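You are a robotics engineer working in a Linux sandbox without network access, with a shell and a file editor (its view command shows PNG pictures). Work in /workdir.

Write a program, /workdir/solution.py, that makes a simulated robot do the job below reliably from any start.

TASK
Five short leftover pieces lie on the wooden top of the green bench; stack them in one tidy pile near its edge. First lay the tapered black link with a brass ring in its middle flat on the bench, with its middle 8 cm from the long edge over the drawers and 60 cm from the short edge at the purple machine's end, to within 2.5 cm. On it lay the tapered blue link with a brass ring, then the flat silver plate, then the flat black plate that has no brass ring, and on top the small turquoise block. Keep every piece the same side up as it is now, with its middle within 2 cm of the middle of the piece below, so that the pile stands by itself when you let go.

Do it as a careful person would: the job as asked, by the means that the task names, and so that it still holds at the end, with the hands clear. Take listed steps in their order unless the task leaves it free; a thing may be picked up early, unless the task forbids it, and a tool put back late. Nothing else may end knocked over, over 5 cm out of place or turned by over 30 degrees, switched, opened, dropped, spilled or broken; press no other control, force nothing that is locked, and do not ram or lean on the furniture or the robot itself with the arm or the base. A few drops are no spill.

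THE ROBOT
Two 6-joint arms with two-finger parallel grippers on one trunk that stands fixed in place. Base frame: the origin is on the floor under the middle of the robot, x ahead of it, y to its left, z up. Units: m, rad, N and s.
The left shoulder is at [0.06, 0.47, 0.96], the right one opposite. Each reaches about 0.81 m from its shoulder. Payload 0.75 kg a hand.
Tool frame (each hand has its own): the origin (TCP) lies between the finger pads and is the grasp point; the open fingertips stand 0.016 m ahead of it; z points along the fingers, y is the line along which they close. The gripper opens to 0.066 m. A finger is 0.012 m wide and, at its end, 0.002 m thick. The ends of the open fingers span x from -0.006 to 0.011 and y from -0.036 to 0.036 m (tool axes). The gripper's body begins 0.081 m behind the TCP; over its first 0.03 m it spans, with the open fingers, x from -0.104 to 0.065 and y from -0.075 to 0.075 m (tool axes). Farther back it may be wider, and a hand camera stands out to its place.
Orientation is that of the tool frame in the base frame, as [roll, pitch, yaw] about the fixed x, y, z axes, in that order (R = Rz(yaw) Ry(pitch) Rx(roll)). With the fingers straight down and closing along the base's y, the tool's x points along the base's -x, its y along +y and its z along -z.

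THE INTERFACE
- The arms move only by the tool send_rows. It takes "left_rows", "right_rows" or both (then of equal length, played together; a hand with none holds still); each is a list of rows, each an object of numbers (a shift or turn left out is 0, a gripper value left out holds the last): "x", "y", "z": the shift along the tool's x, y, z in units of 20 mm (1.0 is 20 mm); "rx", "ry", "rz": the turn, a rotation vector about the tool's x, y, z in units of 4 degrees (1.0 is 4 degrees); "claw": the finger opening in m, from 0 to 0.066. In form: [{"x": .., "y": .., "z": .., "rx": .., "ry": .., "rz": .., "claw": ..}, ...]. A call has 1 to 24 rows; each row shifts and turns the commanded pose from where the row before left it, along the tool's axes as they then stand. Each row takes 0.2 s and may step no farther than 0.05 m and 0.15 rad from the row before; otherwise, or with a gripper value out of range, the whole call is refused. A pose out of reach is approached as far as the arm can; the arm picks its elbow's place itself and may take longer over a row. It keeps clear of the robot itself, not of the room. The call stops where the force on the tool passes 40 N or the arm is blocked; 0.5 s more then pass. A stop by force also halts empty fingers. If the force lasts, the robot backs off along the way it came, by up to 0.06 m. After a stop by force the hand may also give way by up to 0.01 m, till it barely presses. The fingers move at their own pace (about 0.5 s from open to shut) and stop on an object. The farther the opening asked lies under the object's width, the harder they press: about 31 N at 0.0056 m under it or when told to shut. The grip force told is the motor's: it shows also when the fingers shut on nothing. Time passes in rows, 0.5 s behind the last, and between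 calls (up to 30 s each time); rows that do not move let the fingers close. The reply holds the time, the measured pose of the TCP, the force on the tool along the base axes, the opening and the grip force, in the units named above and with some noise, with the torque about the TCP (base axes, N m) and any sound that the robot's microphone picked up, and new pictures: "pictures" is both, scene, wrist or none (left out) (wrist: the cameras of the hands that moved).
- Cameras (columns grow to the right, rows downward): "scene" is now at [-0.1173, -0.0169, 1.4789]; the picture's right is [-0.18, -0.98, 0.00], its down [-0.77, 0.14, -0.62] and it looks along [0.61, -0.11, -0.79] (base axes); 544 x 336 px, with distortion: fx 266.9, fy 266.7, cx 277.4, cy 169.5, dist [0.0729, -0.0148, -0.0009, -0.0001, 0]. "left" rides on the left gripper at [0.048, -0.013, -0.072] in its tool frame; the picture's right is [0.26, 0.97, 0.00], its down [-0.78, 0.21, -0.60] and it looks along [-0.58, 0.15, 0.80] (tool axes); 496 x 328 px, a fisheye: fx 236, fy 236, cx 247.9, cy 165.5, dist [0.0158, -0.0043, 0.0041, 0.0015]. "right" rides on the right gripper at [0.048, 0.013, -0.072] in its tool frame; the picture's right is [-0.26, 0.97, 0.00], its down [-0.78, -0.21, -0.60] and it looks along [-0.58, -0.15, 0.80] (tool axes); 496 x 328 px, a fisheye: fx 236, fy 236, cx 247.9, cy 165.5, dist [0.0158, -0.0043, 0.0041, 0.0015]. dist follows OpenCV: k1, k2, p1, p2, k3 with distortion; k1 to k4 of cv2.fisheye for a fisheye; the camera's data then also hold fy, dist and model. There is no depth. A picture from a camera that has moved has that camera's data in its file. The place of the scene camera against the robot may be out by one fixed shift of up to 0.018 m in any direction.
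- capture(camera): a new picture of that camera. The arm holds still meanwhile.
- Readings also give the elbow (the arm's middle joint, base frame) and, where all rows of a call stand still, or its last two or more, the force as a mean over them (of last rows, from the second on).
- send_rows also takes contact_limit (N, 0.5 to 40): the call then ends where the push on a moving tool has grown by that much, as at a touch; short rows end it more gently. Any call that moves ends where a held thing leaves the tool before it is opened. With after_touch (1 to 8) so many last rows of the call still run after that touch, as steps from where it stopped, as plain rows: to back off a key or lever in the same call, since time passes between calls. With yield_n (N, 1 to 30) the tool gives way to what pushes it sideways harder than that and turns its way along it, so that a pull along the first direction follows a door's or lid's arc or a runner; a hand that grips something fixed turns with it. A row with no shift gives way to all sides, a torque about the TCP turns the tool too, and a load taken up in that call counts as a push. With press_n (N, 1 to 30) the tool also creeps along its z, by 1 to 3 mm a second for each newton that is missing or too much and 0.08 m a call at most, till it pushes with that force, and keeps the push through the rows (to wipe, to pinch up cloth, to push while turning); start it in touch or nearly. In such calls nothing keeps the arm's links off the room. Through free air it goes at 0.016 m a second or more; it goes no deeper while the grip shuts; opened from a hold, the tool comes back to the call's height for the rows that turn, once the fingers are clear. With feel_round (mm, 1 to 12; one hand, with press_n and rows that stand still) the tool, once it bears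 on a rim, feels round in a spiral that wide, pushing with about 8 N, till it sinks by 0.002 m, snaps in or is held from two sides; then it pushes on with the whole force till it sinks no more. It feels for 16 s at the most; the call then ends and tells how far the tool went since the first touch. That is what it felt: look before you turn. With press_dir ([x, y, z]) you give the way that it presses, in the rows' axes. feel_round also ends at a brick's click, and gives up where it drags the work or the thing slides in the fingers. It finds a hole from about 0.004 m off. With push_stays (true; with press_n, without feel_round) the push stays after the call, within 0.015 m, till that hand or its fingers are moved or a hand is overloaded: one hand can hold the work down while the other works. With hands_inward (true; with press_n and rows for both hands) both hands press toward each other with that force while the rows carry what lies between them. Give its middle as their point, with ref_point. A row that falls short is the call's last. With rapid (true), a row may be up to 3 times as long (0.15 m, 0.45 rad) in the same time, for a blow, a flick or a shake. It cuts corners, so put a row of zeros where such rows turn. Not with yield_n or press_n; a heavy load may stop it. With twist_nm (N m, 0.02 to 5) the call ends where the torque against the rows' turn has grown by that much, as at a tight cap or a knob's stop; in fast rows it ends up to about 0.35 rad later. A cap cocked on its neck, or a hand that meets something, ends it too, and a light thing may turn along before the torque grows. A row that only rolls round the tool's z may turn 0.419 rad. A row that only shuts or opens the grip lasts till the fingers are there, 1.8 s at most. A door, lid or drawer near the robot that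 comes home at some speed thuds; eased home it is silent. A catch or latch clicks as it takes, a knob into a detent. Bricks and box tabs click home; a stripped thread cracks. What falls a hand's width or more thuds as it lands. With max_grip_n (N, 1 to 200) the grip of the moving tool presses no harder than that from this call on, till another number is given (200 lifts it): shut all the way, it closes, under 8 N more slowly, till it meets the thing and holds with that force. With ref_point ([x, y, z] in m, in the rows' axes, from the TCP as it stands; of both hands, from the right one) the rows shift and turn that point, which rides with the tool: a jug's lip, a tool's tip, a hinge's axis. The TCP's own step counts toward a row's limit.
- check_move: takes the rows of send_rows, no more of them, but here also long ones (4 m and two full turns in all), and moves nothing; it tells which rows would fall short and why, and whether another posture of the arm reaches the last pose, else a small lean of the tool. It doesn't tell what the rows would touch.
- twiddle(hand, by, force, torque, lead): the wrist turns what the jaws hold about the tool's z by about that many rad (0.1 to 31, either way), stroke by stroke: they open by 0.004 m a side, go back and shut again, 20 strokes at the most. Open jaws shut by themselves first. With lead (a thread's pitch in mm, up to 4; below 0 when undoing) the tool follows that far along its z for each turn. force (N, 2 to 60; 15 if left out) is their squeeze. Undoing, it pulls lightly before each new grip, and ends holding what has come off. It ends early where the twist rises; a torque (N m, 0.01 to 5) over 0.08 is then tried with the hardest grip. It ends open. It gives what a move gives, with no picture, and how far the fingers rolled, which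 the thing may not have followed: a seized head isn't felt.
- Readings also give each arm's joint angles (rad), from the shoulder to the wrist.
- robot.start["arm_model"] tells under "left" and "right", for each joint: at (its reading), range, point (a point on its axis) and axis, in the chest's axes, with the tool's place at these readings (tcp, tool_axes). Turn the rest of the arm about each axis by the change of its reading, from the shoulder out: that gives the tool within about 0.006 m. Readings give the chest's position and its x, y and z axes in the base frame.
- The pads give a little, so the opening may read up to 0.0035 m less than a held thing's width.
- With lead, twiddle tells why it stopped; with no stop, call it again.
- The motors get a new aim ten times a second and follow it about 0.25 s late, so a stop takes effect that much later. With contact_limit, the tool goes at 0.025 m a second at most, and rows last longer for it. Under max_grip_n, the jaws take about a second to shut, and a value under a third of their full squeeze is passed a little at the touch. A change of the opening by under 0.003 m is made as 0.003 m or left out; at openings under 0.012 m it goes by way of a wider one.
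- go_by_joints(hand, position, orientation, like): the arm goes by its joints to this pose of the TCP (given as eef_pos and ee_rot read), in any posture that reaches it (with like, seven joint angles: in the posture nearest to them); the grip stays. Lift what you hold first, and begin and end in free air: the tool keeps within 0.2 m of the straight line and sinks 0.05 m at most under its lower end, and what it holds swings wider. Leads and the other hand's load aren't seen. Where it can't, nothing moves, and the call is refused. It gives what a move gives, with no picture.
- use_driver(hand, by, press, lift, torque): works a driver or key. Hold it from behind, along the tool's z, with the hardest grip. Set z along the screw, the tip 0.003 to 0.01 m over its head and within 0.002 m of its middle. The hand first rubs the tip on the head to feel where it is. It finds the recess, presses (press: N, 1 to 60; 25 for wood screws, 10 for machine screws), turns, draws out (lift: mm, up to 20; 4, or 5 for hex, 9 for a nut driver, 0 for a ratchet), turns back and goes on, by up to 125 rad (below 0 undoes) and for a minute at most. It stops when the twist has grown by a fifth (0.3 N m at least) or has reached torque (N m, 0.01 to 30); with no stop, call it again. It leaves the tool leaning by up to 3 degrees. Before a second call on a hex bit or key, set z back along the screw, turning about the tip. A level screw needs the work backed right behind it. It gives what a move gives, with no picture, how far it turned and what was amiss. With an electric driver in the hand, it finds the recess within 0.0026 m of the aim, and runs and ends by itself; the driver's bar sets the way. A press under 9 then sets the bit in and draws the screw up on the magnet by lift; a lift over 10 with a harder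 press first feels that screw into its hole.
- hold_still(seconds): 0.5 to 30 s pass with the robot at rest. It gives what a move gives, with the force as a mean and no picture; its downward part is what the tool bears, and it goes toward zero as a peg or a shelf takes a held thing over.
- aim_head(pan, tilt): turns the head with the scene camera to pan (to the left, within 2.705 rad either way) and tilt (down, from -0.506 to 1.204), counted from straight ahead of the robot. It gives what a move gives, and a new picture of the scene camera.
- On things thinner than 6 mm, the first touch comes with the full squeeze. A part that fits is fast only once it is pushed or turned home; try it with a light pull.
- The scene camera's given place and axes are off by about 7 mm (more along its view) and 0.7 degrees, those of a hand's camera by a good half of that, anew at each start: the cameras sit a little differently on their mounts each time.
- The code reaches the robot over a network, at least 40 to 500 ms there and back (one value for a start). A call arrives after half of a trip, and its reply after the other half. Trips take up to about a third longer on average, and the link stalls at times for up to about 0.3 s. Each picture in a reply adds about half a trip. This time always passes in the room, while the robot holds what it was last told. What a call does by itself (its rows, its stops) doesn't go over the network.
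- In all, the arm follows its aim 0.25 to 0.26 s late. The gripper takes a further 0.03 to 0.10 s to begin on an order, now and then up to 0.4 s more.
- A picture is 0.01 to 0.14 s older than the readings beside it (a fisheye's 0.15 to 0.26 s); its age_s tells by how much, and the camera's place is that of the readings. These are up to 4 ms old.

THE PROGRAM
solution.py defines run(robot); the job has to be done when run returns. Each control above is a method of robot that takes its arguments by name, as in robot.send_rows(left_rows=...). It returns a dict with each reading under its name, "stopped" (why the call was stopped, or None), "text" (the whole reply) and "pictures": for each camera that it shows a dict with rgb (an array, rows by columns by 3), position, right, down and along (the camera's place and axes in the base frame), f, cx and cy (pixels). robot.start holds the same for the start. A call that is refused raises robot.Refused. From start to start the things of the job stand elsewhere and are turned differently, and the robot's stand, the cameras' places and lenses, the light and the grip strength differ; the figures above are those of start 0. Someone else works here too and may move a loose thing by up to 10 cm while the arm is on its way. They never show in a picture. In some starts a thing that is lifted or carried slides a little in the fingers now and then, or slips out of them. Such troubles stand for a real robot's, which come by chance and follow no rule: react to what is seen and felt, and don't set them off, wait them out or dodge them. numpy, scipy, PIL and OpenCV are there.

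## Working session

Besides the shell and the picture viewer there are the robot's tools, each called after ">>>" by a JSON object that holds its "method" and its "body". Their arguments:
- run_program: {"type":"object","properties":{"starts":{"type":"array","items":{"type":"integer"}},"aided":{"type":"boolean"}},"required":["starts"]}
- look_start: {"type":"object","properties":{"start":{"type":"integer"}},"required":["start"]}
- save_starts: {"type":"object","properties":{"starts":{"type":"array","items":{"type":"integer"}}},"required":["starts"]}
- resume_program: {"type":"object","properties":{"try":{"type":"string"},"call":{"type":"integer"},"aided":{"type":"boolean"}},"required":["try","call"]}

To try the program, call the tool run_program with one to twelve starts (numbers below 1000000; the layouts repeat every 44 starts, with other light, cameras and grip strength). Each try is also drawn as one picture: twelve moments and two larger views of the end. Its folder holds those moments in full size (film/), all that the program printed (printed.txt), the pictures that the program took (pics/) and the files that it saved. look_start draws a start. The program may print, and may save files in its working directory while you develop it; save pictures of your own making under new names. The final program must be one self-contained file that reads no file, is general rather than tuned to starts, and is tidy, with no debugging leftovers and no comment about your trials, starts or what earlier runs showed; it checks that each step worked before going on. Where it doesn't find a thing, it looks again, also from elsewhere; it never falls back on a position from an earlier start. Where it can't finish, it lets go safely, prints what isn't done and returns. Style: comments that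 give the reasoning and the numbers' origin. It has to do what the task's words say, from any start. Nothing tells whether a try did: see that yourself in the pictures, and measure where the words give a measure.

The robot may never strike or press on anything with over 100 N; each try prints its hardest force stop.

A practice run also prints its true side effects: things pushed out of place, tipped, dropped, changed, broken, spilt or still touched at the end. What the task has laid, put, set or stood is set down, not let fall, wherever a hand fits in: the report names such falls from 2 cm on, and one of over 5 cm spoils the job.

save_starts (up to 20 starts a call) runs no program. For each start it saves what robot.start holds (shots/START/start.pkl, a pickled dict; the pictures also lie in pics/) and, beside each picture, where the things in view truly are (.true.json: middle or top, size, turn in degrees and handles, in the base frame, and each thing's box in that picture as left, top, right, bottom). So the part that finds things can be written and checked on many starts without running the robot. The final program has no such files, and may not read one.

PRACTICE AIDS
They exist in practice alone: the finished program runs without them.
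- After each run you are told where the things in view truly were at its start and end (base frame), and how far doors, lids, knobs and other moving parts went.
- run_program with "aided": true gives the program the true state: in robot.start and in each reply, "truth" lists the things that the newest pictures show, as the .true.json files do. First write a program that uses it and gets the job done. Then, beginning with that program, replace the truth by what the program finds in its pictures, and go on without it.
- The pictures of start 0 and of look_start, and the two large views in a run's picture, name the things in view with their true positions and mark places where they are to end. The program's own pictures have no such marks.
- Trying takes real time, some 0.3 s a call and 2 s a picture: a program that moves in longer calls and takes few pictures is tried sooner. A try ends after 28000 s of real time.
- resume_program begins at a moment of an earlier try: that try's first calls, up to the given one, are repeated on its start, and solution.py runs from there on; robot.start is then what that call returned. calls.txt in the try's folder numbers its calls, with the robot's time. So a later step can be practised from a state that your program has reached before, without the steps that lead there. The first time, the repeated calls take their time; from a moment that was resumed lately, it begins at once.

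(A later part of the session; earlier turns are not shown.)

```bash
cd /workdir && cat src/00_head.py src/10_geometry.py src/20_things.py src/30_vision.py
```

```text
"""Stack five leftover pieces in one pile near the front edge of the green bench.

The head camera finds the bench and the pieces.  The arms' readings are several degrees off,
so each grip and each set-down is aimed with the hand's own camera, by fitting the known
shapes to the edges in its picture.  After every move the job looks again and works out what
is left to do, which also covers a piece that slipped or that somebody else moved.

All places are in the bench's frame: the origin is the top's corner between the long edge over
the drawers and the short edge at the purple machine; x runs into the bench, y along it, z up.
"""
import itertools
from collections import namedtuple
from contextlib import suppress
from functools import cached_property

import cv2
import numpy as np
from scipy.linalg import block_diag
from scipy.spatial import ConvexHull
from scipy.spatial.transform import Rotation

MM, DEG = 1e-3, np.pi / 180
UP = np.array([0.0, 0.0, 1.0])


# ---------------------------------------------------------------- geometry

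def rot_y(angle):
    c, s = np.cos(angle), np.sin(angle)
    return np.array([[c, 0, s], [0, 1, 0], [-s, 0, c]])


def rot_z(angle):
    c, s = np.cos(angle), np.sin(angle)
    return np.array([[c, -s, 0], [s, c, 0], [0, 0, 1]])


def wrap(angle, period=2 * np.pi):
    return (angle + period / 2) % period - period / 2


def ramp(value, zero, one):
    """Soft threshold: 0 at `zero`, 1 at `one`."""
    return np.clip((value - zero) / (one - zero), 0, 1)


class Pose:
    """Rigid transform; `a @ b` chains two of them and `a(points)` applies one."""

    def __init__(self, p=(0, 0, 0), R=None):
        self.p = np.array(p, float)
        self.R = np.eye(3) if R is None else R

    def __matmul__(self, other):
        return Pose(self(other.p), self.R @ other.R)

    def __call__(self, points):
        return np.asarray(points) @ self.R.T + self.p

    def inverse(self):
        return Pose(-self.p @ self.R, self.R.T)

    def shifted(self, by):
        return Pose(self.p + by, self.R)

    def nudged(self, by):
        """Shifted by by[:3] and turned about its own origin by by[3:], in the outer axes."""
        return Pose(self.p + by[:3], Rotation.from_rotvec(by[3:]).as_matrix() @ self.R)

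    def minus(self, other):
        """The nudge that takes `other` to this pose."""
        return np.r_[self.p - other.p, Rotation.from_matrix(self.R @ other.R.T).as_rotvec()]

    def apart(self, other):
        """Horizontal distance."""
        return np.linalg.norm((self.p - other.p)[:2])

    @property
    def yaw(self):
        return np.arctan2(self.R[1, 0], self.R[0, 0])


def flat(place, yaw):
    return Pose(place, rot_z(yaw))


class Solid:
    """Convex shape: its bounding planes, and points along its edges with the two faces there."""

    def __init__(self, corners_mm, step_mm=4.0):
        self.corners = np.array(corners_mm, float) * MM
        self.size = np.ptp(self.corners, axis=0)
        hull = ConvexHull(self.corners)
        self.planes = np.unique(hull.equations.round(6), axis=0)
        rows = []
        for i, j in ((i, j) for i, near in enumerate(hull.neighbors) for j in near if i < j):
            n1, n2 = hull.equations[[i, j], :3]
            if n1 @ n2 < 0.995:
                a, b = self.corners[np.intersect1d(hull.simplices[i], hull.simplices[j])]
                count = round(np.linalg.norm(b - a) / MM / step_mm)
                rows += [(a + (b - a) * (k + 0.5) / count, (b - a) / count, n1, n2)
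                         for k in range(count)]
        self.points, self.steps, self.face1, self.face2 = np.array(rows).transpose(1, 0, 2)

    def hides(self, eye, points):
        """Whether the solid lies between the eye and each point; its own skin doesn't count."""
        start = self.planes[:, :3] @ eye + self.planes[:, 3] + 0.3 * MM
        rate = (points - eye) @ self.planes[:, :3].T + 1e-12
        crossing = -start / rate
        enter = np.where(rate < 0, crossing, 0).max(-1)
        leave = np.where(rate > 0, crossing, 1).min(-1)
        return np.maximum(enter, 0) < np.minimum(leave, 1)

    def distance(self, points):
        """Distance of points outside the solid (a lower bound), negative inside."""
        return (points @ self.planes[:, :3].T + self.planes[:, 3]).max(-1)


def box(xs, ys, zs):
    return list(itertools.product(xs, ys, zs))


def prism(outline, zs):
    return [(x, y, z) for x, y in outline for z in zs]


def hidden(things, eye, points):
    """Which points are hidden from the eye by any of the (solid, pose) things."""
    result = np.zeros(points.shape[:-1], bool)
    for solid, pose in things:
        into = pose.inverse()
        result |= solid.hides(into(eye), into(points))
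    return result


# ---------------------------------------------------------------- shapes (mm, measured)

BENCH = Solid(box((0, 688), (0, 1600), (-40, 0)), 15)
BENCH_HEIGHT = 0.9

# What is bolted to the bench, boxed so that the hands keep off it.
FIXTURES = [(Solid(box(*span), 10), Pose()) for span in (
    ((210, 310), (70, 470), (0, 20)),        # purple machine: foot,
    ((232, 288), (150, 462), (0, 68)),       # rail,
    ((212, 305), (190, 240), (0, 75)),       # clamp,
    ((215, 305), (20, 150), (0, 125)),       # head with crank,
    ((275, 305), (205, 235), (0, 150)),      # lever
    ((435, 555), (548, 692), (0, 16)),       # rotor gauge: foot,
    ((402, 470), (662, 688), (82, 108)),     # feeler,
    ((412, 450), (658, 732), (135, 205)),    # dial,
    ((440, 490), (540, 720), (0, 260)),      # disc
    ((272, 555), (1020, 1342), (0, 18)),     # wheel stand: foot,
    ((280, 540), (1140, 1430), (0, 500)),    # posts
    ((560, 688), (70, 370), (0, 320)),       # boxes of spokes
)]
FIXTURES.append((Solid([(x, 1180 + 325 * np.cos(angle), 420 + 325 * np.sin(angle))      # wheel
                        for x in (395, 435) for angle in np.arange(16) * np.pi / 8], 10), Pose()))

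# A piece's frame lies in its underside, under its middle, with x along its length.
LINK_OUTLINE = np.array([(-45, -18), (45, -18), (50, -4), (45, 10), (0, 18), (-45, 10), (-50, -4)])
LINK, LINK_TURNED = Solid(prism(LINK_OUTLINE, (0, 16))), Solid(prism(-LINK_OUTLINE, (0, 16)))
TURNED = {LINK: LINK_TURNED, LINK_TURNED: LINK}     # only a link differs end for end
PLATE = Solid(box((-40, 40), (-20, 20), (0, 10)))
BLOCK = Solid(box((-39, 39), (-15, 15), (3, 17)) + box((-36, 36), (-12, 12), (0, 20)))

# The pile from the bottom up, and where the task wants its middle.
ORDER = [("black link", LINK, "black"), ("blue link", LINK, "blue"),
         ("silver plate", PLATE, "silver"), ("black plate", PLATE, "black"),
         ("turquoise block", BLOCK, "turquoise")]
GOAL = flat((0.08, 0.60, 0), 90 * DEG)
WORK_AREA, WORK_RADIUS = flat((0.2, 0.7, 0), 0), 0.6        # all of the bench that an arm reaches

# A finger in the tool's axes, with y counted outward from its tip's inner face.
BLADE = prism([(-5, 0), (5, 0), (-5, 2), (5, 2)], [16]) + box([15], (6, 27), [-38]) \
    + box([-31], (8, 27), [-54])
KNUCKLE = box((-31, 25), (6, 28), (-44, -58)) + box((-31, 15), (6, 28), (-36, -90))
FINGERS = {side: [Solid(np.array(part) * [1, side, 1]) for part in (BLADE, KNUCKLE)]
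           for side in (1, -1)}
TIP_AHEAD, TIP_HALF_WIDTH, WIDE_OPEN = 16 * MM, 5 * MM, 66 * MM
BODY = [Solid(box(*span), 10) for span in (
    ((-33, 33), (-75, 75), (-81, -104)),     # the fingers' rail
    ((-38, 38), (-38, 38), (-104, -240)),    # motor and wrist
    ((-108, -33), (-25, 25), (-90, -137)),   # the housing on its bracket
    ((33, 65), (-26, 26), (-68, -98)),       # the hand's camera
)]


def fingers(opening):
    """Blade and knuckle of one finger, then of the other, as (solid, pose in the tool)."""
    return [(solid, Pose((0, side * opening / 2, 0)))
            for side in FINGERS for solid in FINGERS[side]]


# ---------------------------------------------------------------- vision

class Estimate:
    """A pose that depends on uncertain numbers: their mean (state) and covariance."""

    def __init__(self, pose_at, sigma):
        self.pose_at = pose_at
        self.state = np.zeros(len(sigma))
        self.cov = np.diag(np.square(sigma))

    @property
    def pose(self):
        return self.pose_at(self.state)

    def loosen(self, sigma):
        self.cov = self.cov + np.diag(np.square(sigma))

    def slope(self, state):
        """The nudge of the pose per unit of each of the numbers."""
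        here, step = self.pose_at(state), 1e-5
        return np.stack([self.pose_at(state + d).minus(here) / step
                         for d in step * np.eye(len(state))], 1)


class Body(Estimate):
    """A solid near a given pose; sigma covers its shift and its turn."""

    def __init__(self, solid, pose, sigma=(1e-6,) * 6):
        super().__init__(pose.nudged, sigma)
        self.solid = solid


class View:
    """One picture: its lens, its colours, and the part of it that the hand doesn't cover."""

    def __init__(self, picture):
        self.rgb = cv2.GaussianBlur(picture["rgb"].astype(np.float32), (0, 0), 0.7)
        self.focal = np.array([picture["f"], picture["fy"]])
        self.centre = np.array([picture["cx"], picture["cy"]])
        self.dist, self.fisheye = picture["dist"], picture["model"] == "fisheye"
        axes = np.array([picture["right"], picture["down"], picture["along"]]).T
        self.told = Pose(picture["position"], Rotation.from_matrix(axes).as_matrix())
        self.free = np.zeros(self.rgb.shape[:2], np.uint8)
        self.free[3:-3, 3:-3] = 1

    def pixels(self, points):
        """Pixels of points in the camera's frame, and whether they show."""
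        x, y, z = np.moveaxis(points, -1, 0)
        k = self.dist
        if self.fisheye:
            radius = np.hypot(x, y) + 1e-12
            angle = np.minimum(np.arctan2(radius, z), 1.6)
            scale = angle * np.polyval([*k[3::-1], 1], angle ** 2) / radius
            u, v, in_lens = x * scale, y * scale, angle < 1.07    # black corners lie beyond
        else:
            a, b = np.clip([x, y] / np.maximum(z, 1e-6), -2, 2)
            r2 = a * a + b * b
            scale = np.polyval([k[4], k[1], k[0], 1], r2)
            u = a * scale + 2 * k[2] * a * b + k[3] * (r2 + 2 * a * a)
            v = b * scale + 2 * k[3] * a * b + k[2] * (r2 + 2 * b * b)
            in_lens = r2 < 3
        uv = np.stack([u, v], -1) * self.focal + self.centre
        column, row = np.moveaxis(np.clip(uv, 0, np.array(self.free.shape[::-1]) - 1), -1, 0)
        return uv, in_lens & (self.free[row.astype(int), column.astype(int)] > 0)

    def cover(self, things, camera):
        """Rule out the pixels that these things take up, with a rim of 3 pixels."""
        for solid, pose in things:
            outline = cv2.convexHull(self.pixels((camera.inverse() @ pose)(solid.points))[0]
                                     .round().astype(np.int32))
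            cv2.fillConvexPoly(self.free, outline, 0)
            cv2.polylines(self.free, [outline], True, 0, 6)

    @staticmethod
    def sample(image, uv):
        return cv2.remap(image, uv.astype(np.float32), None, cv2.INTER_LINEAR,
                         borderMode=cv2.BORDER_REPLICATE)

    @cached_property
    def likeness(self):
        """For each colour, how much every pixel looks like it (0 to 1).

        Red minus blue over brightness (warmth) is 0.3 to 0.6 for wood, half of the wood's for
        the floor, within 0.15 of zero for black and silver, and under -0.4 for blue and
        turquoise.  Green lies 0.3 to 0.6 of the way from red to blue in the first of these and
        over 0.7 in the second.  Black has under 0.6 of the wood's brightness, silver over 0.7.
        Green minus blue over brightness is up to 0.45 for wood and 0.8 for the yellow stool.
        """
        red, green, blue = np.moveaxis(self.rgb, -1, 0)
        bright = self.rgb.mean(-1) + 1
        warmth, yellow = (red - blue) / bright, ramp((green - blue) / bright, 0.5, 0.65)
        woody = (warmth > 0.25) & (bright > 80)
        if woody.any():
            wood_warmth, wood_bright = np.percentile(warmth[woody], 65), np.median(bright[woody])
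        else:
            wood_warmth, wood_bright = 0.45, 160.0
        bright = bright / wood_bright
        warmth = warmth * np.minimum(bright / 0.75, 1)       # colours bleed into dark pixels
        hue = (green - red) / np.maximum(blue - red, 1)
        other = np.maximum(ramp(warmth / wood_warmth, 0.7, 0.4), ramp(bright, 0.68, 0.48))
        grey, cold = other * ramp(warmth, -0.4, -0.2), ramp(warmth, -0.05, -0.25)
        images = {"wood": ramp(warmth / wood_warmth, 0.55, 0.8) * (1 - yellow),
                  "any": other,
                  "black": grey * ramp(bright, 0.75, 0.55),
                  "silver": grey * ramp(bright, 0.5, 0.7),
                  "blue": cold * ramp(hue, 0.7, 0.6) * ramp(hue, -0.1, 0.1),
                  "turquoise": cold * ramp(hue, 0.6, 0.7)}
        return {colour: image.astype(np.float32) for colour, image in images.items()}

    def edge_offsets(self, uv, normal, reach, wood_ends=False):
        """Distance along each normal to the best colour edge within reach, and its strength.

        With wood_ends, edges don't count whose darker side is wood, such as the bench's rim.
        """
        offsets = np.arange(-np.ceil(reach) - 1, np.ceil(reach) + 1.1, 0.5)
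        line = uv[:, None] + offsets[:, None] * normal[:, None]
        tangent = normal[:, None, ::-1] * [1, -1]
        colour = sum(self.sample(self.rgb, line + k * tangent) for k in (-1.2, 0, 1.2)) / 3
        change = np.linalg.norm(colour[:, 2:] - colour[:, :-2], axis=-1)
        before, here, after = change[:, :-2], change[:, 1:-1], change[:, 2:]
        offsets = offsets[2:-2]
        # Grain and wood figure stay under 5 grey levels a pixel.
        peaks = (here >= before) & (here > after) & (here > 5)
        if wood_ends:
            darker = np.sign((colour[:, 1:-3] - colour[:, 3:-1]).sum(-1))[..., None]
            beyond = line[:, 2:-2] + 2.5 * darker * normal[:, None]
            peaks &= self.sample(self.likeness["wood"], beyond) < 0.5
        merit = peaks * np.sqrt(here) * np.exp(-(offsets / reach) ** 2)
        best = np.arange(len(uv)), merit.argmax(1)
        bend = np.minimum(before[best] - 2 * here[best] + after[best], -1e-6)
        return (offsets[best[1]] + 0.25 * (before[best] - after[best]) / bend * peaks[best],
                here[best] * peaks[best])


def contour(view, camera, solid, pose, screens=()):
    """Edge points of a solid that show: their places, pixels and steps along the edge."""
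    towards = pose.inverse()(camera.p) - solid.points
    towards /= np.linalg.norm(towards, axis=1)[:, None]
    facing1, facing2 = (towards * solid.face1).sum(1), (towards * solid.face2).sum(1)
    keep = facing1 * facing2 < 0
    if solid is not BENCH:      # whose top and rim look alike; on the pieces square edges show
        keep |= (np.minimum(facing1, facing2) > 0.15) & ((solid.face1 * solid.face2).sum(1) < 0.3)
    points = pose(solid.points[keep])
    uv, shows = view.pixels(camera.inverse()(points))
    shows &= ~hidden(screens, camera.p, points)
    return points[shows], uv[shows], solid.steps[keep][shows] @ pose.R.T


class EdgeFit:
    """Camera and bodies moved, within their uncertainty, till their edges meet the picture's.

    Gauss-Newton with a shrinking search reach (pixels; one for all bodies or one each) and robust
    weights, from the present states or those in `starts`.  A body's edges count as `worth` points
    at most.  Nothing changes until `adopt` is called.
    """

    def __init__(self, view, camera, bodies, reaches, starts=(), screens=(), worth=np.inf):
        self.parts, self.worth = [camera] + bodies, worth
        ends = np.cumsum([len(part.state) for part in self.parts])
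        self.slots = {part: slice(end - len(part.state), end)
                      for part, end in zip(self.parts, ends)}
        prior = np.concatenate([part.state for part in self.parts])
        stiffness = block_diag(*[np.linalg.inv(part.cov) for part in self.parts])
        self.state = np.concatenate([dict(starts).get(part, part.state) for part in self.parts])
        for reach in reaches:
            reach = np.broadcast_to(reach, len(bodies))
            slopes, offsets, weights, owners = self._measure(view, reach, list(screens))
            change, reach = np.zeros_like(prior), reach[owners]
            for _ in range(3):
                misses = offsets - slopes @ change
                noise = np.maximum(reach / 3, 0.7)
                trust = weights / (1 + (misses / (0.35 * reach)) ** 2) / noise ** 2
                self.information = stiffness + slopes.T @ (slopes * trust[:, None])
                change = np.linalg.solve(self.information, slopes.T @ (trust * offsets)
                                         - stiffness @ (self.state - prior))
            self.state = self.state + change
        met = (np.abs(misses) < 1.2) & (weights > 0)
        # How far, in squared standard deviations, the fit has taken things from what was known.
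        strains = (self.state - prior) * (stiffness @ (self.state - prior))
        self.camera_strain = strains[self.slots[camera]].sum()
        self.merit = (weights * np.exp(-2 * misses ** 2)).sum() - 0.5 * strains.sum()
        # The share of each body's contour that met an edge; a short contour proves little.
        self.support = {body: met[owners == i].sum() / max((owners == i).sum(), 20)
                        for i, body in enumerate(bodies)}

    def _measure(self, view, reach, screens):
        camera, *bodies = self.parts
        eye = self.pose(camera)
        into, eye_slope = eye.inverse(), camera.slope(self.state[self.slots[camera]])
        screens += [(body.solid, self.pose(body)) for body in bodies if body.solid is not BENCH]
        rows = [(np.zeros((0, len(self.state))), [], [], np.zeros(0, int))]
        for i, body in enumerate(bodies):
            pose = self.pose(body)
            points, uv, steps = contour(view, eye, body.solid, pose, screens)
            if not len(points):
                continue
            flow = np.stack([view.pixels(into(points + d))[0] - uv
                             for d in 1e-5 * np.eye(3)], -1) / 1e-5
            along = np.einsum("nij,nj->ni", flow, steps)
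            spacing = np.linalg.norm(along, axis=1) + 1e-9
            normal = along[:, ::-1] * [1, -1] / spacing[:, None]
            offsets, strength = view.edge_offsets(uv, normal, reach[i], body.solid is BENCH)
            pull = np.einsum("ni,nij->nj", normal, flow)
            slopes = np.zeros((len(points), len(self.state)))
            slopes[:, self.slots[camera]] = -np.c_[pull, np.cross(points - eye.p, pull)] @ eye_slope
            slopes[:, self.slots[body]] = np.c_[pull, np.cross(points - pose.p, pull)] \
                @ body.slope(self.state[self.slots[body]])
            # Points under 5 pixels apart share their blur, so they count for less.
            weights = np.minimum(spacing / 5, 1) * ramp(strength, 4, 15)
            weights *= min(1, self.worth / (weights.sum() + 1e-9))
            rows.append((slopes, offsets, weights, np.full(len(points), i)))
        return map(np.concatenate, zip(*rows))

    def pose(self, part):
        return part.pose_at(self.state[self.slots[part]])

    def adopt(self):
        cov = np.linalg.inv(self.information)
        for part, slot in self.slots.items():
            part.state, part.cov = self.state[slot], cov[slot, slot]


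def top_view(view, camera, image, centre, half, cell, screens):
    """The image on a square grid in the level plane through centre; which cells show."""
    ticks = np.arange(-round(half / cell), round(half / cell) + 1) * cell
    grid = centre + np.stack([*np.meshgrid(ticks, ticks), np.zeros((len(ticks),) * 2)], -1)
    uv, shows = view.pixels(camera.inverse()(grid))
    shows[shows] = ~hidden(screens, camera.p, grid[shows])
    return grid, view.sample(image, uv), shows


Match = namedtuple("Match", "pose contrast shown")


def match(view, camera, image, solid, around, radius, yaws, cell, screens=(), avoid=()):
    """Where a solid lying flat within radius of the pose `around` best fits the image.

    The contrast is the image's mean on the solid's top less that in a band round its silhouette:
    1 for a perfect patch, 0 for an even area.  The sides, which may mirror the wood, and what
    doesn't show count for nothing; `shown` is the share of the top that does.
    """
    band_cells = round((40 if solid is BENCH else 9) * MM / cell)
    half_cells = round(1.3 * np.abs(solid.corners).max() / cell) + band_cells
    height = solid.corners[:, 2].max()
    middle = around.p + UP * height
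    disc = cv2.getStructuringElement(cv2.MORPH_ELLIPSE, (2 * band_cells + 1,) * 2)
    grid, values, shows = top_view(view, camera, image, middle, radius + half_cells * cell, cell,
                                   screens)
    if solid is not BENCH:
        shows &= BENCH.distance(grid * (1, 1, 0)) < MM
    evidence = ((values - 0.5) * shows).astype(np.float32)
    allowed = np.linalg.norm(grid - middle, axis=-1) <= radius
    for place in avoid:
        allowed &= np.linalg.norm((grid - place)[..., :2], axis=-1) > 25 * MM
    best = -np.inf, Match(around, 0.0, 0.0)
    if camera.p[2] < middle[2] + 10 * MM:       # its top doesn't show from there
        return best[1]
    for yaw in yaws:
        sight = flat(around.p, yaw)(solid.corners) - camera.p
        shadow = camera.p + sight * ((middle - camera.p)[2] / sight[:, 2:])
        outline = (((shadow - middle)[:, :2] / cell + half_cells) * 16).astype(np.int32)
        face, whole = (cv2.fillConvexPoly(np.zeros((2 * half_cells + 1,) * 2, np.float32),
                                          cv2.convexHull(corners), 1, shift=4)
                       for corners in (outline[solid.corners[:, 2] == height], outline))
        inner = face - cv2.erode(face, disc) if solid is BENCH else face
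        outer = cv2.dilate(whole, disc) - whole
        score = cv2.filter2D(evidence, -1, inner / inner.sum() - outer / outer.sum(),
                             borderType=cv2.BORDER_CONSTANT)
        at = np.unravel_index(np.where(allowed, score, -1).argmax(), score.shape)
        if score[at] > best[0]:
            seen, total = (np.array([cv2.filter2D(layer, -1, part / part.sum())[at]
                                     for part in (inner, outer)])
                           for layer in (shows.astype(np.float32), evidence))
            best = score[at], Match(flat((*grid[at][:2], around.p[2]), yaw),
                                    total / (seen + 1e-3) @ (1, -1), seen[0] * allowed[at])
    return best[1]


def shows_brass(view, camera, top):
    """Whether a ring shows in the middle of this top face.

    There, red minus blue stands 25 grey levels or more over what it is towards the ends.
    """
    spots = np.array([box((x - 7, x, x + 7), (-7, 0, 7), [0]) for x in (-25, 0, 25)]) * MM
    colours = view.sample(view.rgb, view.pixels(camera.inverse()(top(spots)))[0]).mean(1)
    return (colours[:, 0] - colours[:, 2]) @ (-0.5, 1, -0.5) > 13
```

```bash
cd /workdir && cat src/40_arm.py
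```

```text
# ---------------------------------------------------------------- the arms

class Setback(Exception):
    """A step didn't go as meant; the job lets go, looks again and plans anew."""


FINGERS_DOWN = np.diag([-1.0, 1.0, -1.0])
JOINTS = np.arange(6)
# The ranges of the arm model less 0.04 rad, in this program's angles: waist (kept to the front),
# shoulder, elbow (0 is straight), forearm roll, wrist pitch, tool roll.
JOINT_MIN = np.array([-1.6, -1.56, 0.04, -3.01, 0.1, -3.01])
JOINT_MAX = np.array([1.6, 1.37, 2.86, 3.01, 2.15, 3.01])
STRAIGHTEST = 0.25      # elbow angle that leaves 5 mm of reach
# How far a joint's lag may stray from the typical one; one that falls further short is blocked.
LAG_SPREAD = np.array([[6, 15, 12, 8, 10, 10], [6, 10, 10, 8, 10, 10]]) * 1e-3
# The readings' error acts like an offset of about 1.5 degrees in each joint, plus the centimetre
# by which the head camera misplaces the robot.  It drifts by so much for each rad gone.
ARM_ERROR = np.repeat([1.5 * DEG, 1.5 * DEG, 10 * MM], 3)
ARM_DRIFT = np.repeat([0.15 * DEG, 0.45 * DEG, 1 * MM], 3)


def typical_lag(joints):
    """How far the command has to lead each joint (rad) when it turns down and when it turns up.

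    Friction and gravity add up when shoulder and elbow lift the hand, else they nearly cancel.
    """
    lifting = -26 - 32 * np.sin(joints[1])
    return np.array([[-3, lifting, -15, -3, -4, -3], [4, -3, 2, 3, 5, 4]]) * 1e-3


def leeway(joints):
    """How far the joints stay from the ends of their ranges."""
    return np.minimum(joints - JOINT_MIN, JOINT_MAX - joints).min()


class Arm:
    """One arm: its kinematics, where its hand truly is, and moves that allow for friction."""

    def __init__(self, robot, side):
        self.robot, self.side = robot, side
        model = robot.start["arm_model"][side]
        chain = np.array([*np.array(model["point"])[[1, 3, 5]], model["tcp"]])
        self.shoulder = chain[0] + robot.start["chest position"]
        self.upper, self.fore, self.wrist = np.linalg.norm(np.diff(chain, axis=0), axis=1)
        self.stand = Pose()         # the robot's base in the bench's frame
        self.load = None            # the held piece, as a Body in the tool's frame
        self._read(robot.start)
        self.command, self.seen_at = self.joints, self.joints
        self.way = np.ones(6, int)              # 1 where a joint last turned up
        self.extra_lag = np.zeros((2, 6))       # learnt on the way, on top of the typical lag
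        self.camera = Estimate(lambda state: self._hand_at(state) @ self.mount, ARM_ERROR)
        self.mount = self.forward(self.joints).inverse() @ View(robot.start["pictures"][side]).told
        # Parked, the hand is drawn in, high, and out of the head camera's way.
        outward = np.sign(self.shoulder[1])
        self.parked = self.inverse(Pose(self.shoulder + (0.17, 0.23 * outward, 0.17),
                                        rot_z(0.9 * outward) @ FINGERS_DOWN))

    @property
    def holding(self):
        return self.load is not None and self.opening > 15 * MM     # half the narrowest piece

    def forward(self, joints):
        """The tool's pose in the base frame."""
        upper = rot_z(joints[0]) @ rot_y(joints[1])
        fore = upper @ rot_y(joints[2])
        tool = fore @ rot_z(joints[3]) @ rot_y(joints[4]) @ rot_z(joints[5])
        return Pose(self.shoulder + self.upper * upper[:, 2] + self.fore * fore[:, 2]
                    + self.wrist * tool[:, 2], tool)

    def inverse(self, tool, straightest=0.0):
        """Joints, elbow up, for a pose in the base frame; one too far out is drawn in level."""
        x, y, z = tool.p - self.wrist * tool.R[:, 2] - self.shoulder
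        a, b = self.upper, self.fore
        cosine = min((x * x + y * y + z * z - a * a - b * b) / (2 * a * b), np.cos(straightest))
        elbow = np.arccos(cosine)
        shoulder = np.arccos(z / np.sqrt(a * a + b * b + 2 * a * b * cosine)) \
            - np.arctan2(b * np.sin(elbow), a + b * cosine)
        waist = np.arctan2(y, x)
        rest = (rot_z(waist) @ rot_y(shoulder + elbow)).T @ tool.R
        return np.array([waist, shoulder, elbow, np.arctan2(rest[1, 2], rest[0, 2]),
                         np.arccos(rest[2, 2]), np.arctan2(rest[2, 1], -rest[2, 0])])

    def _hand_at(self, error, joints=None):
        joints = self.joints if joints is None else joints
        return (self.stand @ self.forward(joints + error[:6])).shifted(error[6:])

    def hand(self, joints=None):
        """Where the tool truly is, now or at these readings."""
        return self._hand_at(self.camera.state, joints)

    def joints_for(self, hand):
        """The readings at which the tool truly has this pose, or comes near it."""
        error = self.camera.state
        joints = self.inverse(self.stand.inverse() @ hand.shifted(-error[6:]),
                              STRAIGHTEST + max(error[2], 0))
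        return np.clip(joints - error[:6], JOINT_MIN, JOINT_MAX)

    def reachable(self, hand):
        return self.hand(self.joints_for(hand))

    def _read(self, reply):
        turn = Rotation.from_euler("xyz", reply[self.side + "_ee_rot"]).as_matrix()
        self.joints = self.inverse(Pose(reply[self.side + "_eef_pos"], turn))
        self.opening = reply[self.side + "_opening"]
        self.reply = reply

    def _send(self, commands, claw=None, **options):
        """Command the joints through these angles, in rows well inside the robot's limits.

        False after a false stop: with the elbow under 1 rad, friction alone can read as 40 N.
        """
        rows, pose = [], self.forward(self.command)
        for start, end in zip([self.command] + commands, commands):
            step = self.forward(end).minus(pose)
            count = 1 + int(max(np.linalg.norm(step[:3]) / 0.04, np.linalg.norm(step[3:]) / 0.13))
            for joints in np.linspace(start, end, count + 1)[1:]:
                last, pose = pose, self.forward(joints)
                shift, turn = pose.minus(last).reshape(2, 3) @ last.R
                rows.append(dict(zip(("x", "y", "z", "rx", "ry", "rz"),
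                                     [*shift / (20 * MM), *turn / (4 * DEG)])))
        if claw is not None:
            rows[0]["claw"] = claw
        for first in range(0, len(rows), 24):
            self._read(self.robot.send_rows(**{self.side + "_rows": rows[first:first + 24]},
                                            **options))
            if stopped := self.reply["stopped"]:
                self._pin(self.joints)
                if "force on the tool" in stopped and self.joints[2] < 1:
                    return False
                raise Setback(stopped)
        self.command = commands[-1]
        return True

    def _pin(self, command):
        """Set the command outright: the errors of relative rows add up, and a stop shifts it."""
        self.command, tool = command, self.forward(command)
        with suppress(self.robot.Refused):
            self._read(self.robot.go_by_joints(
                hand=self.side, position=list(tool.p), like=self.reply[self.side + "_joint angles"],
                orientation=list(Rotation.from_matrix(tool.R).as_euler("xyz"))))

    def _rest(self, rows, **options):
        for _ in range(3):
            if self._send([self.command] * rows, **options):
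                return
        raise Setback(f"the {self.side} hand is pressed against something")

    def _led(self, joints):
        """The command that brings each joint there, turning the way that it last did."""
        return joints + (typical_lag(joints) + self.extra_lag)[self.way, JOINTS]

    def _drive(self, path, learn=True, stalls=0):
        """Take the joints along a path; after a false stop go on, unless they keep stalling."""
        start = held = self.joints
        command, moved, commands = self.command, np.zeros(6, bool), []
        for joints in path:
            turning = np.abs(joints - held) > 1.5e-3
            self.way = np.where(turning, joints > held, self.way)
            held = np.where(turning, joints, held)
            command = np.where(turning, self._led(joints), command)
            moved |= turning
            commands.append(command)
        if not self._send(commands):
            stalls += np.abs(self.joints - start).max() < 0.02
            if stalls > 2:
                raise Setback(f"the {self.side} hand is held up")
            rest = path[np.linalg.norm(path - self.joints, axis=1).argmin() + 1:]
            if len(rest):
                self._drive(rest, False, stalls)
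        elif learn:
            short = moved * np.clip(held - self.joints, -0.02, 0.02)
            self.extra_lag[self.way, JOINTS] += 0.7 * short
            self.extra_lag = np.clip(self.extra_lag, -LAG_SPREAD, LAG_SPREAD)

    def follow(self, hands, learn=True):
        """Go through these true poses of the tool, one each 0.2 s."""
        path = np.array([self.joints_for(hand) for hand in hands])
        if np.abs(np.diff([self.joints, *path], axis=0)).max() > 1:
            raise Setback(f"the {self.side} wrist would have to flip")
        self._drive(path, learn)

    def line(self, hand, step=15 * MM, learn=True):
        start = self.hand()
        change = hand.minus(start)
        count = 1 + int(max(np.linalg.norm(change[:3]) / step, np.linalg.norm(change[3:]) / 0.08))
        self.follow([start.nudged(change * share) for share in np.linspace(0, 1, count + 1)[1:]],
                    learn)

    def settle(self, hand, within=1.5 * MM):
        """Go to a pose, or as near as the arm reaches, and work off what friction leaves."""
        hand = self.reachable(hand)
        for _ in range(6):
            self.line(hand, step=8 * MM)
            miss = np.linalg.norm(self.hand().p - hand.p)
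            if miss < within:
                return
        if miss > within + 5 * MM:
            raise Setback(f"the {self.side} hand is held up")

    def touch_down(self, hand):
        """Go down to a pose and on till the hand stops following; then take the push off.

        The force readings are mostly friction, but the arm is soft (about 1 N a millimetre),
        so a step of 4 mm that it doesn't follow tells a touch, and presses only lightly.
        """
        self.line(hand.shifted(-2 * MM * UP), step=4 * MM, learn=False)
        aim = self.joints_for(hand.shifted(-2 * MM * UP))
        for depth in np.arange(6, 100, 4) * MM:
            before, last = self.hand().p[2], aim
            aim = self.joints_for(hand.shifted(-depth * UP))
            self._send([self.command + aim - last])
            if before - self.hand().p[2] < 1.2 * MM and self.hand().p[2] > hand.p[2] - depth + MM:
                break
        self._send([self._led(self.joints)])

    def swing(self, joints):
        """Go by the joints, through free air."""
        change = np.abs(joints - self.joints)
        count = 1 + int(max(change.sum() / 0.14, change[:3].sum() / 0.08))
        self._drive(np.linspace(self.joints, joints, count + 1)[1:])

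    def _drawn_in(self, joints):
        """The same waist and rolls with the arm folded as when parked."""
        return np.where([0, 1, 1, 0, 1, 0], self.parked, joints)

    def reach_out(self, hand):
        """From the parked pose to a pose over the bench: turn first, so as to pass the wheel."""
        above = self.joints_for(hand.shifted(0.07 * UP))
        self.swing(self._drawn_in(above))
        self.swing(above)
        self.line(hand, step=25 * MM)

    def park(self, rise=0.08):
        self.line(self.hand().shifted(rise * UP), step=25 * MM)
        self.swing(self._drawn_in(self.joints))
        self.swing(self.parked)
        self._pin(self.command)
        self.extra_lag = np.zeros((2, 6))

    def grip(self, opening):
        self._rest(3, claw=opening)

    def picture(self):
        """A picture after two still rows, since it is up to 0.26 s older than the readings."""
        self._rest(2, pictures="wrist")
        self.camera.loosen((np.linalg.norm(self.joints - self.seen_at) + 0.15) * ARM_DRIFT)
        self.seen_at = self.joints
        return View(self.reply["pictures"][self.side])

    def calibrate(self):
        """Find how the camera sits on the hand (up to 1 cm off) from the fingers in its picture."""
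        for opening in (WIDE_OPEN, 50 * MM, 40 * MM):
            self.grip(opening)
            view, parts = self.picture(), fingers(self.opening)
            blades = [Body(*part) for part in parts[::2]]
            camera = Body(None, self.mount, [5 * MM] * 3 + [0.3 * DEG] * 3)
            starts = [(0, 0, 0)] + box(*[(-4 * MM, 4 * MM)] * 3)
            fit = max((EdgeFit(view, camera, blades, (15, 10, 6, 4, 3, 2, 2),
                               {camera: np.r_[start, 0, 0, 0]}, parts[1::2]) for start in starts),
                      key=lambda fit: fit.merit)
            if min(fit.support.values()) > 0.55:
                self.mount = fit.pose(camera)
                return
```

```bash
cd /workdir && cat src/60_plan.py
```

```text
# ---------------------------------------------------------------- planning

# `hold` is the tool's pose in the piece's frame.  The open fingers come down `aside` off the
# piece's middle line, and `skew` degrees off square to it.
Grasp = namedtuple("Grasp", "arm hold opening aside skew cost")
DIP = 12 * MM           # how far friction may let a moving hand sink under its path
CARRY = 30 * MM         # covers that dip and a slide in the fingers, yet keeps a slip's fall short
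DETOUR = 8.0            # cost of a stop on the way; costs of about 1 are mild drawbacks


def grasps(arm, solid, skews=(0,), asides=(0,)):
    """Grips across the piece's width.

    Leaning the hand along the piece adds up to 13 cm of reach; beyond 40 degrees the gripper's
    body would meet the bench.  A positive lean raises the camera, which then sees better.
    """
    _, width, height = solid.size
    leans = (-45, -40, -35, -30, -22, -12, 0, 12, 22, 30, 35, 40)
    for flip, lean, skew, aside in itertools.product((0, 180), leans, skews, asides):
        turn = rot_z((flip + skew) * DEG) @ rot_y(lean * DEG) @ FINGERS_DOWN
        # The tips' lower corner ends a fifth of the piece's height, 2.5 mm or more, over its base.
        low = max(height / 5, 2.5 * MM) + TIP_HALF_WIDTH * abs(np.sin(lean * DEG))
        # The stretch of the pads that lies beside the piece is centred on it.
        pad = (height - low) / 2 / np.cos(lean * DEG)
        hold = Pose(UP * (height + low) / 2 - (TIP_AHEAD - pad) * turn[:, 2], turn)
        opening = WIDE_OPEN if skew else width + 20 * MM
        cost = (1.5 if lean > 0 else 2.5) * (lean / 40) ** 2 + 4 * (skew / 30) ** 2
        yield Grasp(arm, hold, opening, aside * MM * turn[:, 1], skew, cost + abs(aside) / 20)


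def presses(arm, solid):
    """Ways to set the fingertips on the piece's top, on either side of its hole."""
    for yaw, lean in itertools.product((0, 90, 180, 270), (0, 12, 22, 30, 40)):
        turn = rot_z(yaw * DEG) @ rot_y(lean * DEG) @ FINGERS_DOWN
        tips = UP * (solid.size[2] + TIP_HALF_WIDTH * np.sin(lean * DEG))
        yield Grasp(arm, Pose(tips - TIP_AHEAD * turn[:, 2], turn), 16 * MM, np.zeros(3), 0,
                    3 * (lean / 40) ** 2)


def backed(hand, height):
    """The tool drawn back along its fingers till it is so much higher."""
    return hand.shifted(height * hand.R[:, 2] / hand.R[2, 2])


def hand_parts(hand, opening):
    return [(solid, hand @ pose) for solid, pose in fingers(opening)] \
        + [(solid, hand) for solid in BODY]


def gap(parts, obstacles):
    """Least distance between two sets of (solid, pose), up to 3 cm; negative if they overlap."""
    points = np.vstack([pose(solid.points) for solid, pose in parts])
    least = 30 * MM
    low, high = points.min(0) - least, points.max(0) + least
    for solid, pose in obstacles:
        corners = pose(solid.corners)
        if (corners.min(0) < high).all() and (corners.max(0) > low).all():
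            theirs = pose(solid.points)
            least = min(least, solid.distance(pose.inverse()(points)).min(),
                        *(part.distance(at.inverse()(theirs)).min() for part, at in parts))
    return least


def strain(arm, hand):
    """Cost of a pose for the joints: it grows near a straight elbow and near their ends."""
    joints = arm.joints_for(hand.shifted(15 * MM * UP))
    elbow = joints[2] + min(arm.camera.state[2], 0)
    if elbow < STRAIGHTEST + 0.08 or leeway(joints) < 0.04:
        return np.inf
    return 6 * ramp(elbow, 0.8, 0.33) ** 2 + 3 * ramp(leeway(joints), 0.36, 0.04) ** 2


def cheapest(options, extra):
    """The best (cost, item), where extra(item) adds to the cost and is slow to work out."""
    best = np.inf, None
    for cost, item in sorted(options, key=lambda option: option[0]):
        if cost >= best[0]:
            break
        cost += extra(item)
        if cost < best[0]:
            best = cost, item
    return best


class Planner:
    """Ways to take one piece to a goal: straight there, or by a stop where it is gripped anew.

    A stop serves to change hands, or to bring in a piece that only a skewed grip can reach.
    Without a goal the piece is only put out of the way.
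    """

    def __init__(self, world, arms, piece, goal):
        self.arms, self.piece, self.goal = arms, piece, goal
        self.obstacles = world.obstacles(but=piece)

    def crowding(self, grasp, place, gripping=False):
        """Cost of the open hand's nearness to other things, the piece itself and the bench."""
        hand = place @ grasp.hold.shifted(grasp.aside * gripping)
        parts = hand_parts(hand, grasp.opening)
        jaws, body = parts[:-len(BODY)], parts[-len(BODY):]
        body += hand_parts(backed(hand, 40 * MM), grasp.opening)        # on its way in and out
        straddled = [(self.piece.solid, place)] if grasp.opening > self.piece.solid.size[1] else []
        rooms = np.array([gap(jaws, self.obstacles), gap(jaws, straddled),
                          gap(body, self.obstacles + [(BENCH, Pose())])])
        if gripping and grasp.skew:     # the fingers swing the piece square, and shift it by 1 cm
            swung = self.piece.solid, place @ flat((0, 0, 0), grasp.skew * DEG)
            rooms[0] = min(rooms[0], gap([swung], self.obstacles) - 10 * MM)
        if min(pose(solid.corners)[:, 2].min() for solid, pose in jaws) < 0:    # at a tilted piece
            return np.inf
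        tight = ramp(rooms, np.array([10, 9, 16]) * MM, np.array([1, 1, 2]) * MM)
        return np.inf if tight.max() == 1 else tight ** 2 @ (9, 4, 6)

    @cached_property
    def ends(self):
        """The goal either way round; none if the piece itself has no room there."""
        above = self.goal.shifted(3 * MM * UP)
        level = [(solid, pose) for solid, pose in self.obstacles
                 if pose(solid.corners)[:, 2].max() > above.p[2]]
        if gap([(self.piece.solid, above)], level) < 3 * MM:
            return []
        return [self.goal, self.goal @ flat((0, 0, 0), np.pi)]

    @cached_property
    def stops(self):
        """Free places on the bench, off the pile's site, with the cost of going on from each."""
        finals = [(grasp.cost + strain(arm, end @ grasp.hold) + self.crowding(grasp, end), grasp)
                  for arm in self.arms for grasp in grasps(arm, self.piece.solid)
                  for end in (self.ends if self.goal else [])]
        finals = [final for final in finals if np.isfinite(final[0])]
        stops = []
        for x, y, yaw in itertools.product((0.08, 0.12, 0.16, 0.22), np.arange(0.3, 1.0, 0.05),
                                           (0, 45, 90, 135)):
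            place = flat((x, y, 0), yaw * DEG)
            if gap([(self.piece.solid, place)], self.obstacles + [(LINK, GOAL)]) < 30 * MM:
                continue
            cost = 0.0
            if self.goal:
                cost = cheapest([(final + strain(grasp.arm, place @ grasp.hold), grasp)
                                 for final, grasp in finals],
                                lambda grasp: self.crowding(grasp, place))[0]
            if np.isfinite(cost):
                cost += DETOUR + 4 * place.apart(GOAL)
                stops += [(cost, place), (cost, place @ flat((0, 0, 0), np.pi))]
        return stops

    def _reach(self, grasp, start, places):
        """The best of these (cost, place) for a piece that is held by this grasp at start."""
        def extra(place):
            cost = self.crowding(grasp, place)
            return cost if np.isfinite(cost) and self.route(grasp, start, place) else np.inf

        return cheapest([(cost + strain(grasp.arm, place @ grasp.hold) + 3 * place.apart(start)
                          + 2 * (self._turn(grasp, start, place) / np.pi) ** 2, place)
                         for cost, place in places], extra)

    def onward(self, grasp, start):
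        """The cost of the rest of the way, and the next place for the piece."""
        best = np.inf, None
        if self.goal and not grasp.skew:
            best = self._reach(grasp, start, [(0.0, end) for end in self.ends])
        if best[0] > DETOUR:
            best = min(best, self._reach(grasp, start, self.stops), key=lambda option: option[0])
        return best

    def choose(self):
        """The best grasp on the piece as it lies, or None."""
        start = self.piece.pose

        def extra(grasp):
            cost = self.crowding(grasp, start, gripping=True)
            return cost + self.onward(grasp, start)[0] if np.isfinite(cost) else cost

        options = [grasp for arm in self.arms for grasp in itertools.chain(
            grasps(arm, self.piece.solid, asides=(-7, -4, 0, 4, 7)),
            grasps(arm, self.piece.solid, skews=(-40, -34, -27, -20, -10, 10, 20, 27, 34, 40)))]
        return self._best(options, extra)

    def _best(self, options, extra):
        """The cheapest of these grasps, where each failure of a like one counts against it."""
        def cost(grasp):
            hand = self.grip_pose(grasp)
            failures = sum(arm is grasp.arm and np.linalg.norm(hand.minus(tried)[3:]) < 20 * DEG
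                           for arm, tried in self.piece.failures())
            return grasp.cost + strain(grasp.arm, hand) + 4 * failures

        return cheapest([(cost(grasp), grasp) for grasp in options], extra)[1]

    def room(self, shift=0):
        return gap([(self.piece.solid, self.piece.pose.shifted(shift))], self.obstacles)

    def cramped(self, grasp):
        """Whether the fingers would come within about 6 mm of a close neighbour."""
        return self.room() < 25 * MM and self.crowding(grasp, self.piece.pose, gripping=True) > 2

    def slide(self):
        """A way to press on the piece and the shift that gives it the most room; None if none."""
        start, solid, room = self.piece.pose, self.piece.solid, self.room()
        shifts = [rot_z(way * DEG) @ (length, 0, 0)
                  for way in range(0, 360, 30) for length in (0.025, 0.04, 0.06)]
        # Its middle stays 4 cm inside the bench, and it comes no nearer to anything on the way.
        shifts = [shift for shift in shifts if (start.p + shift)[0] > 0.04
                  and self.room(shift) > min(room + 5 * MM, 25 * MM)
                  and all(self.room(shift * share) > min(room, 10 * MM) - MM
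                          for share in (0.2, 0.5, 0.75))]
        if self.piece.under or not shifts:
            return None
        shift = max(shifts, key=lambda shift: self.room(shift) - 0.1 * np.linalg.norm(shift)
                    - 0.05 * start.shifted(shift).apart(GOAL))
        end = start.shifted(shift)
        press = self._best([press for arm in self.arms for press in presses(arm, solid)],
                           lambda press: strain(press.arm, end @ press.hold)
                           + self.crowding(press, start) + self.crowding(press, end))
        return (press, shift) if press else None

    def grip_pose(self, grasp):
        return self.piece.pose @ grasp.hold.shifted(grasp.aside)

    def hover(self, grasp):
        """A pose behind the grip that is clear of things by more than the arm may be off."""
        hands = [grasp.arm.reachable(backed(self.grip_pose(grasp), height))
                 for height in np.arange(0.08, 0.17, 0.02)]
        return max(hands, key=lambda hand: gap(hand_parts(hand, grasp.opening), self.obstacles))

    @staticmethod
    def _turn(grasp, start, end):
        """The piece's turn between two places, the way round that waist and tool roll can go."""
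        change = grasp.arm.joints_for(end @ grasp.hold) - grasp.arm.joints_for(start @ grasp.hold)
        rolled = change[0] - change[5]
        return rolled + wrap(end.yaw - start.yaw - rolled)

    def route(self, grasp, start, end, bow=0.0):
        """Tool poses that carry the piece level and low from over start to over end, or None.

        Halfway, the route lies `bow` to the left of the straight line.
        """
        arm, turn, length = grasp.arm, self._turn(grasp, start, end), end.apart(start)
        shares = np.linspace(0, 1, 2 + int(max((length + abs(bow)) / 0.02, abs(turn) / 0.1)))
        way = end.p - start.p
        places = start.p + np.outer(shares, way) \
            + np.outer(np.sin(np.pi * shares), np.cross(UP, way) * bow / max(length, MM))
        for low in CARRY + np.array([0, 10, 25, 50]) * MM:
            # It climbs late, but is over a pile's top from 12 cm before it.
            places[:, 2] = np.maximum(low, np.maximum(
                (start.p[2] + CARRY) * ramp(shares * length, 0.3, 0.12),
                (end.p[2] + CARRY) * ramp((1 - shares) * length, 0.3, 0.12)))
            hands = [flat(place, start.yaw + turn * share) @ grasp.hold
                     for place, share in zip(places, shares)]
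            path = np.array([arm.joints_for(hand) for hand in hands])
            if np.abs(np.diff(path, axis=0)).max() > 0.5 or leeway(path) <= 0:
                return None
            if all(self._clear(grasp, arm.hand(joints).shifted(-DIP * UP)) for joints in path):
                return hands
        return None

    def hazard(self, place):
        """Cost of a slip here: on another's edge a piece tumbles over, at the bench's it falls."""
        room = gap([(self.piece.solid, flat(place.p * (1, 1, 0), place.yaw))], self.obstacles)
        return ramp(room, 10 * MM, -5 * MM) + 2 * ramp(place.p[0], 0.06, 0.01)

    def safest_route(self, grasp, start, end):
        """The route that keeps most to the bare bench, without being long or hard on the arm."""
        def cost(hands):
            return sum(self.hazard(grasp.arm.reachable(hand) @ grasp.hold.inverse())
                       + 0.1 + 0.05 * min(strain(grasp.arm, hand), 8) for hand in hands)

        routes = [self.route(grasp, start, end, bow) for bow in np.arange(-120, 121, 20) * MM
                  if abs(bow) <= 0.6 * end.apart(start)]
        return min(filter(None, routes), key=cost, default=None)

    def _clear(self, grasp, hand):
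        """Whether the hand and its load pass here, with the load's middle over the bench."""
        load = hand @ grasp.hold.inverse()
        parts = [(self.piece.solid, load)] + hand_parts(hand, self.piece.solid.size[1])
        return load.p[0] > 0 and gap(parts, self.obstacles) > 8 * MM
```

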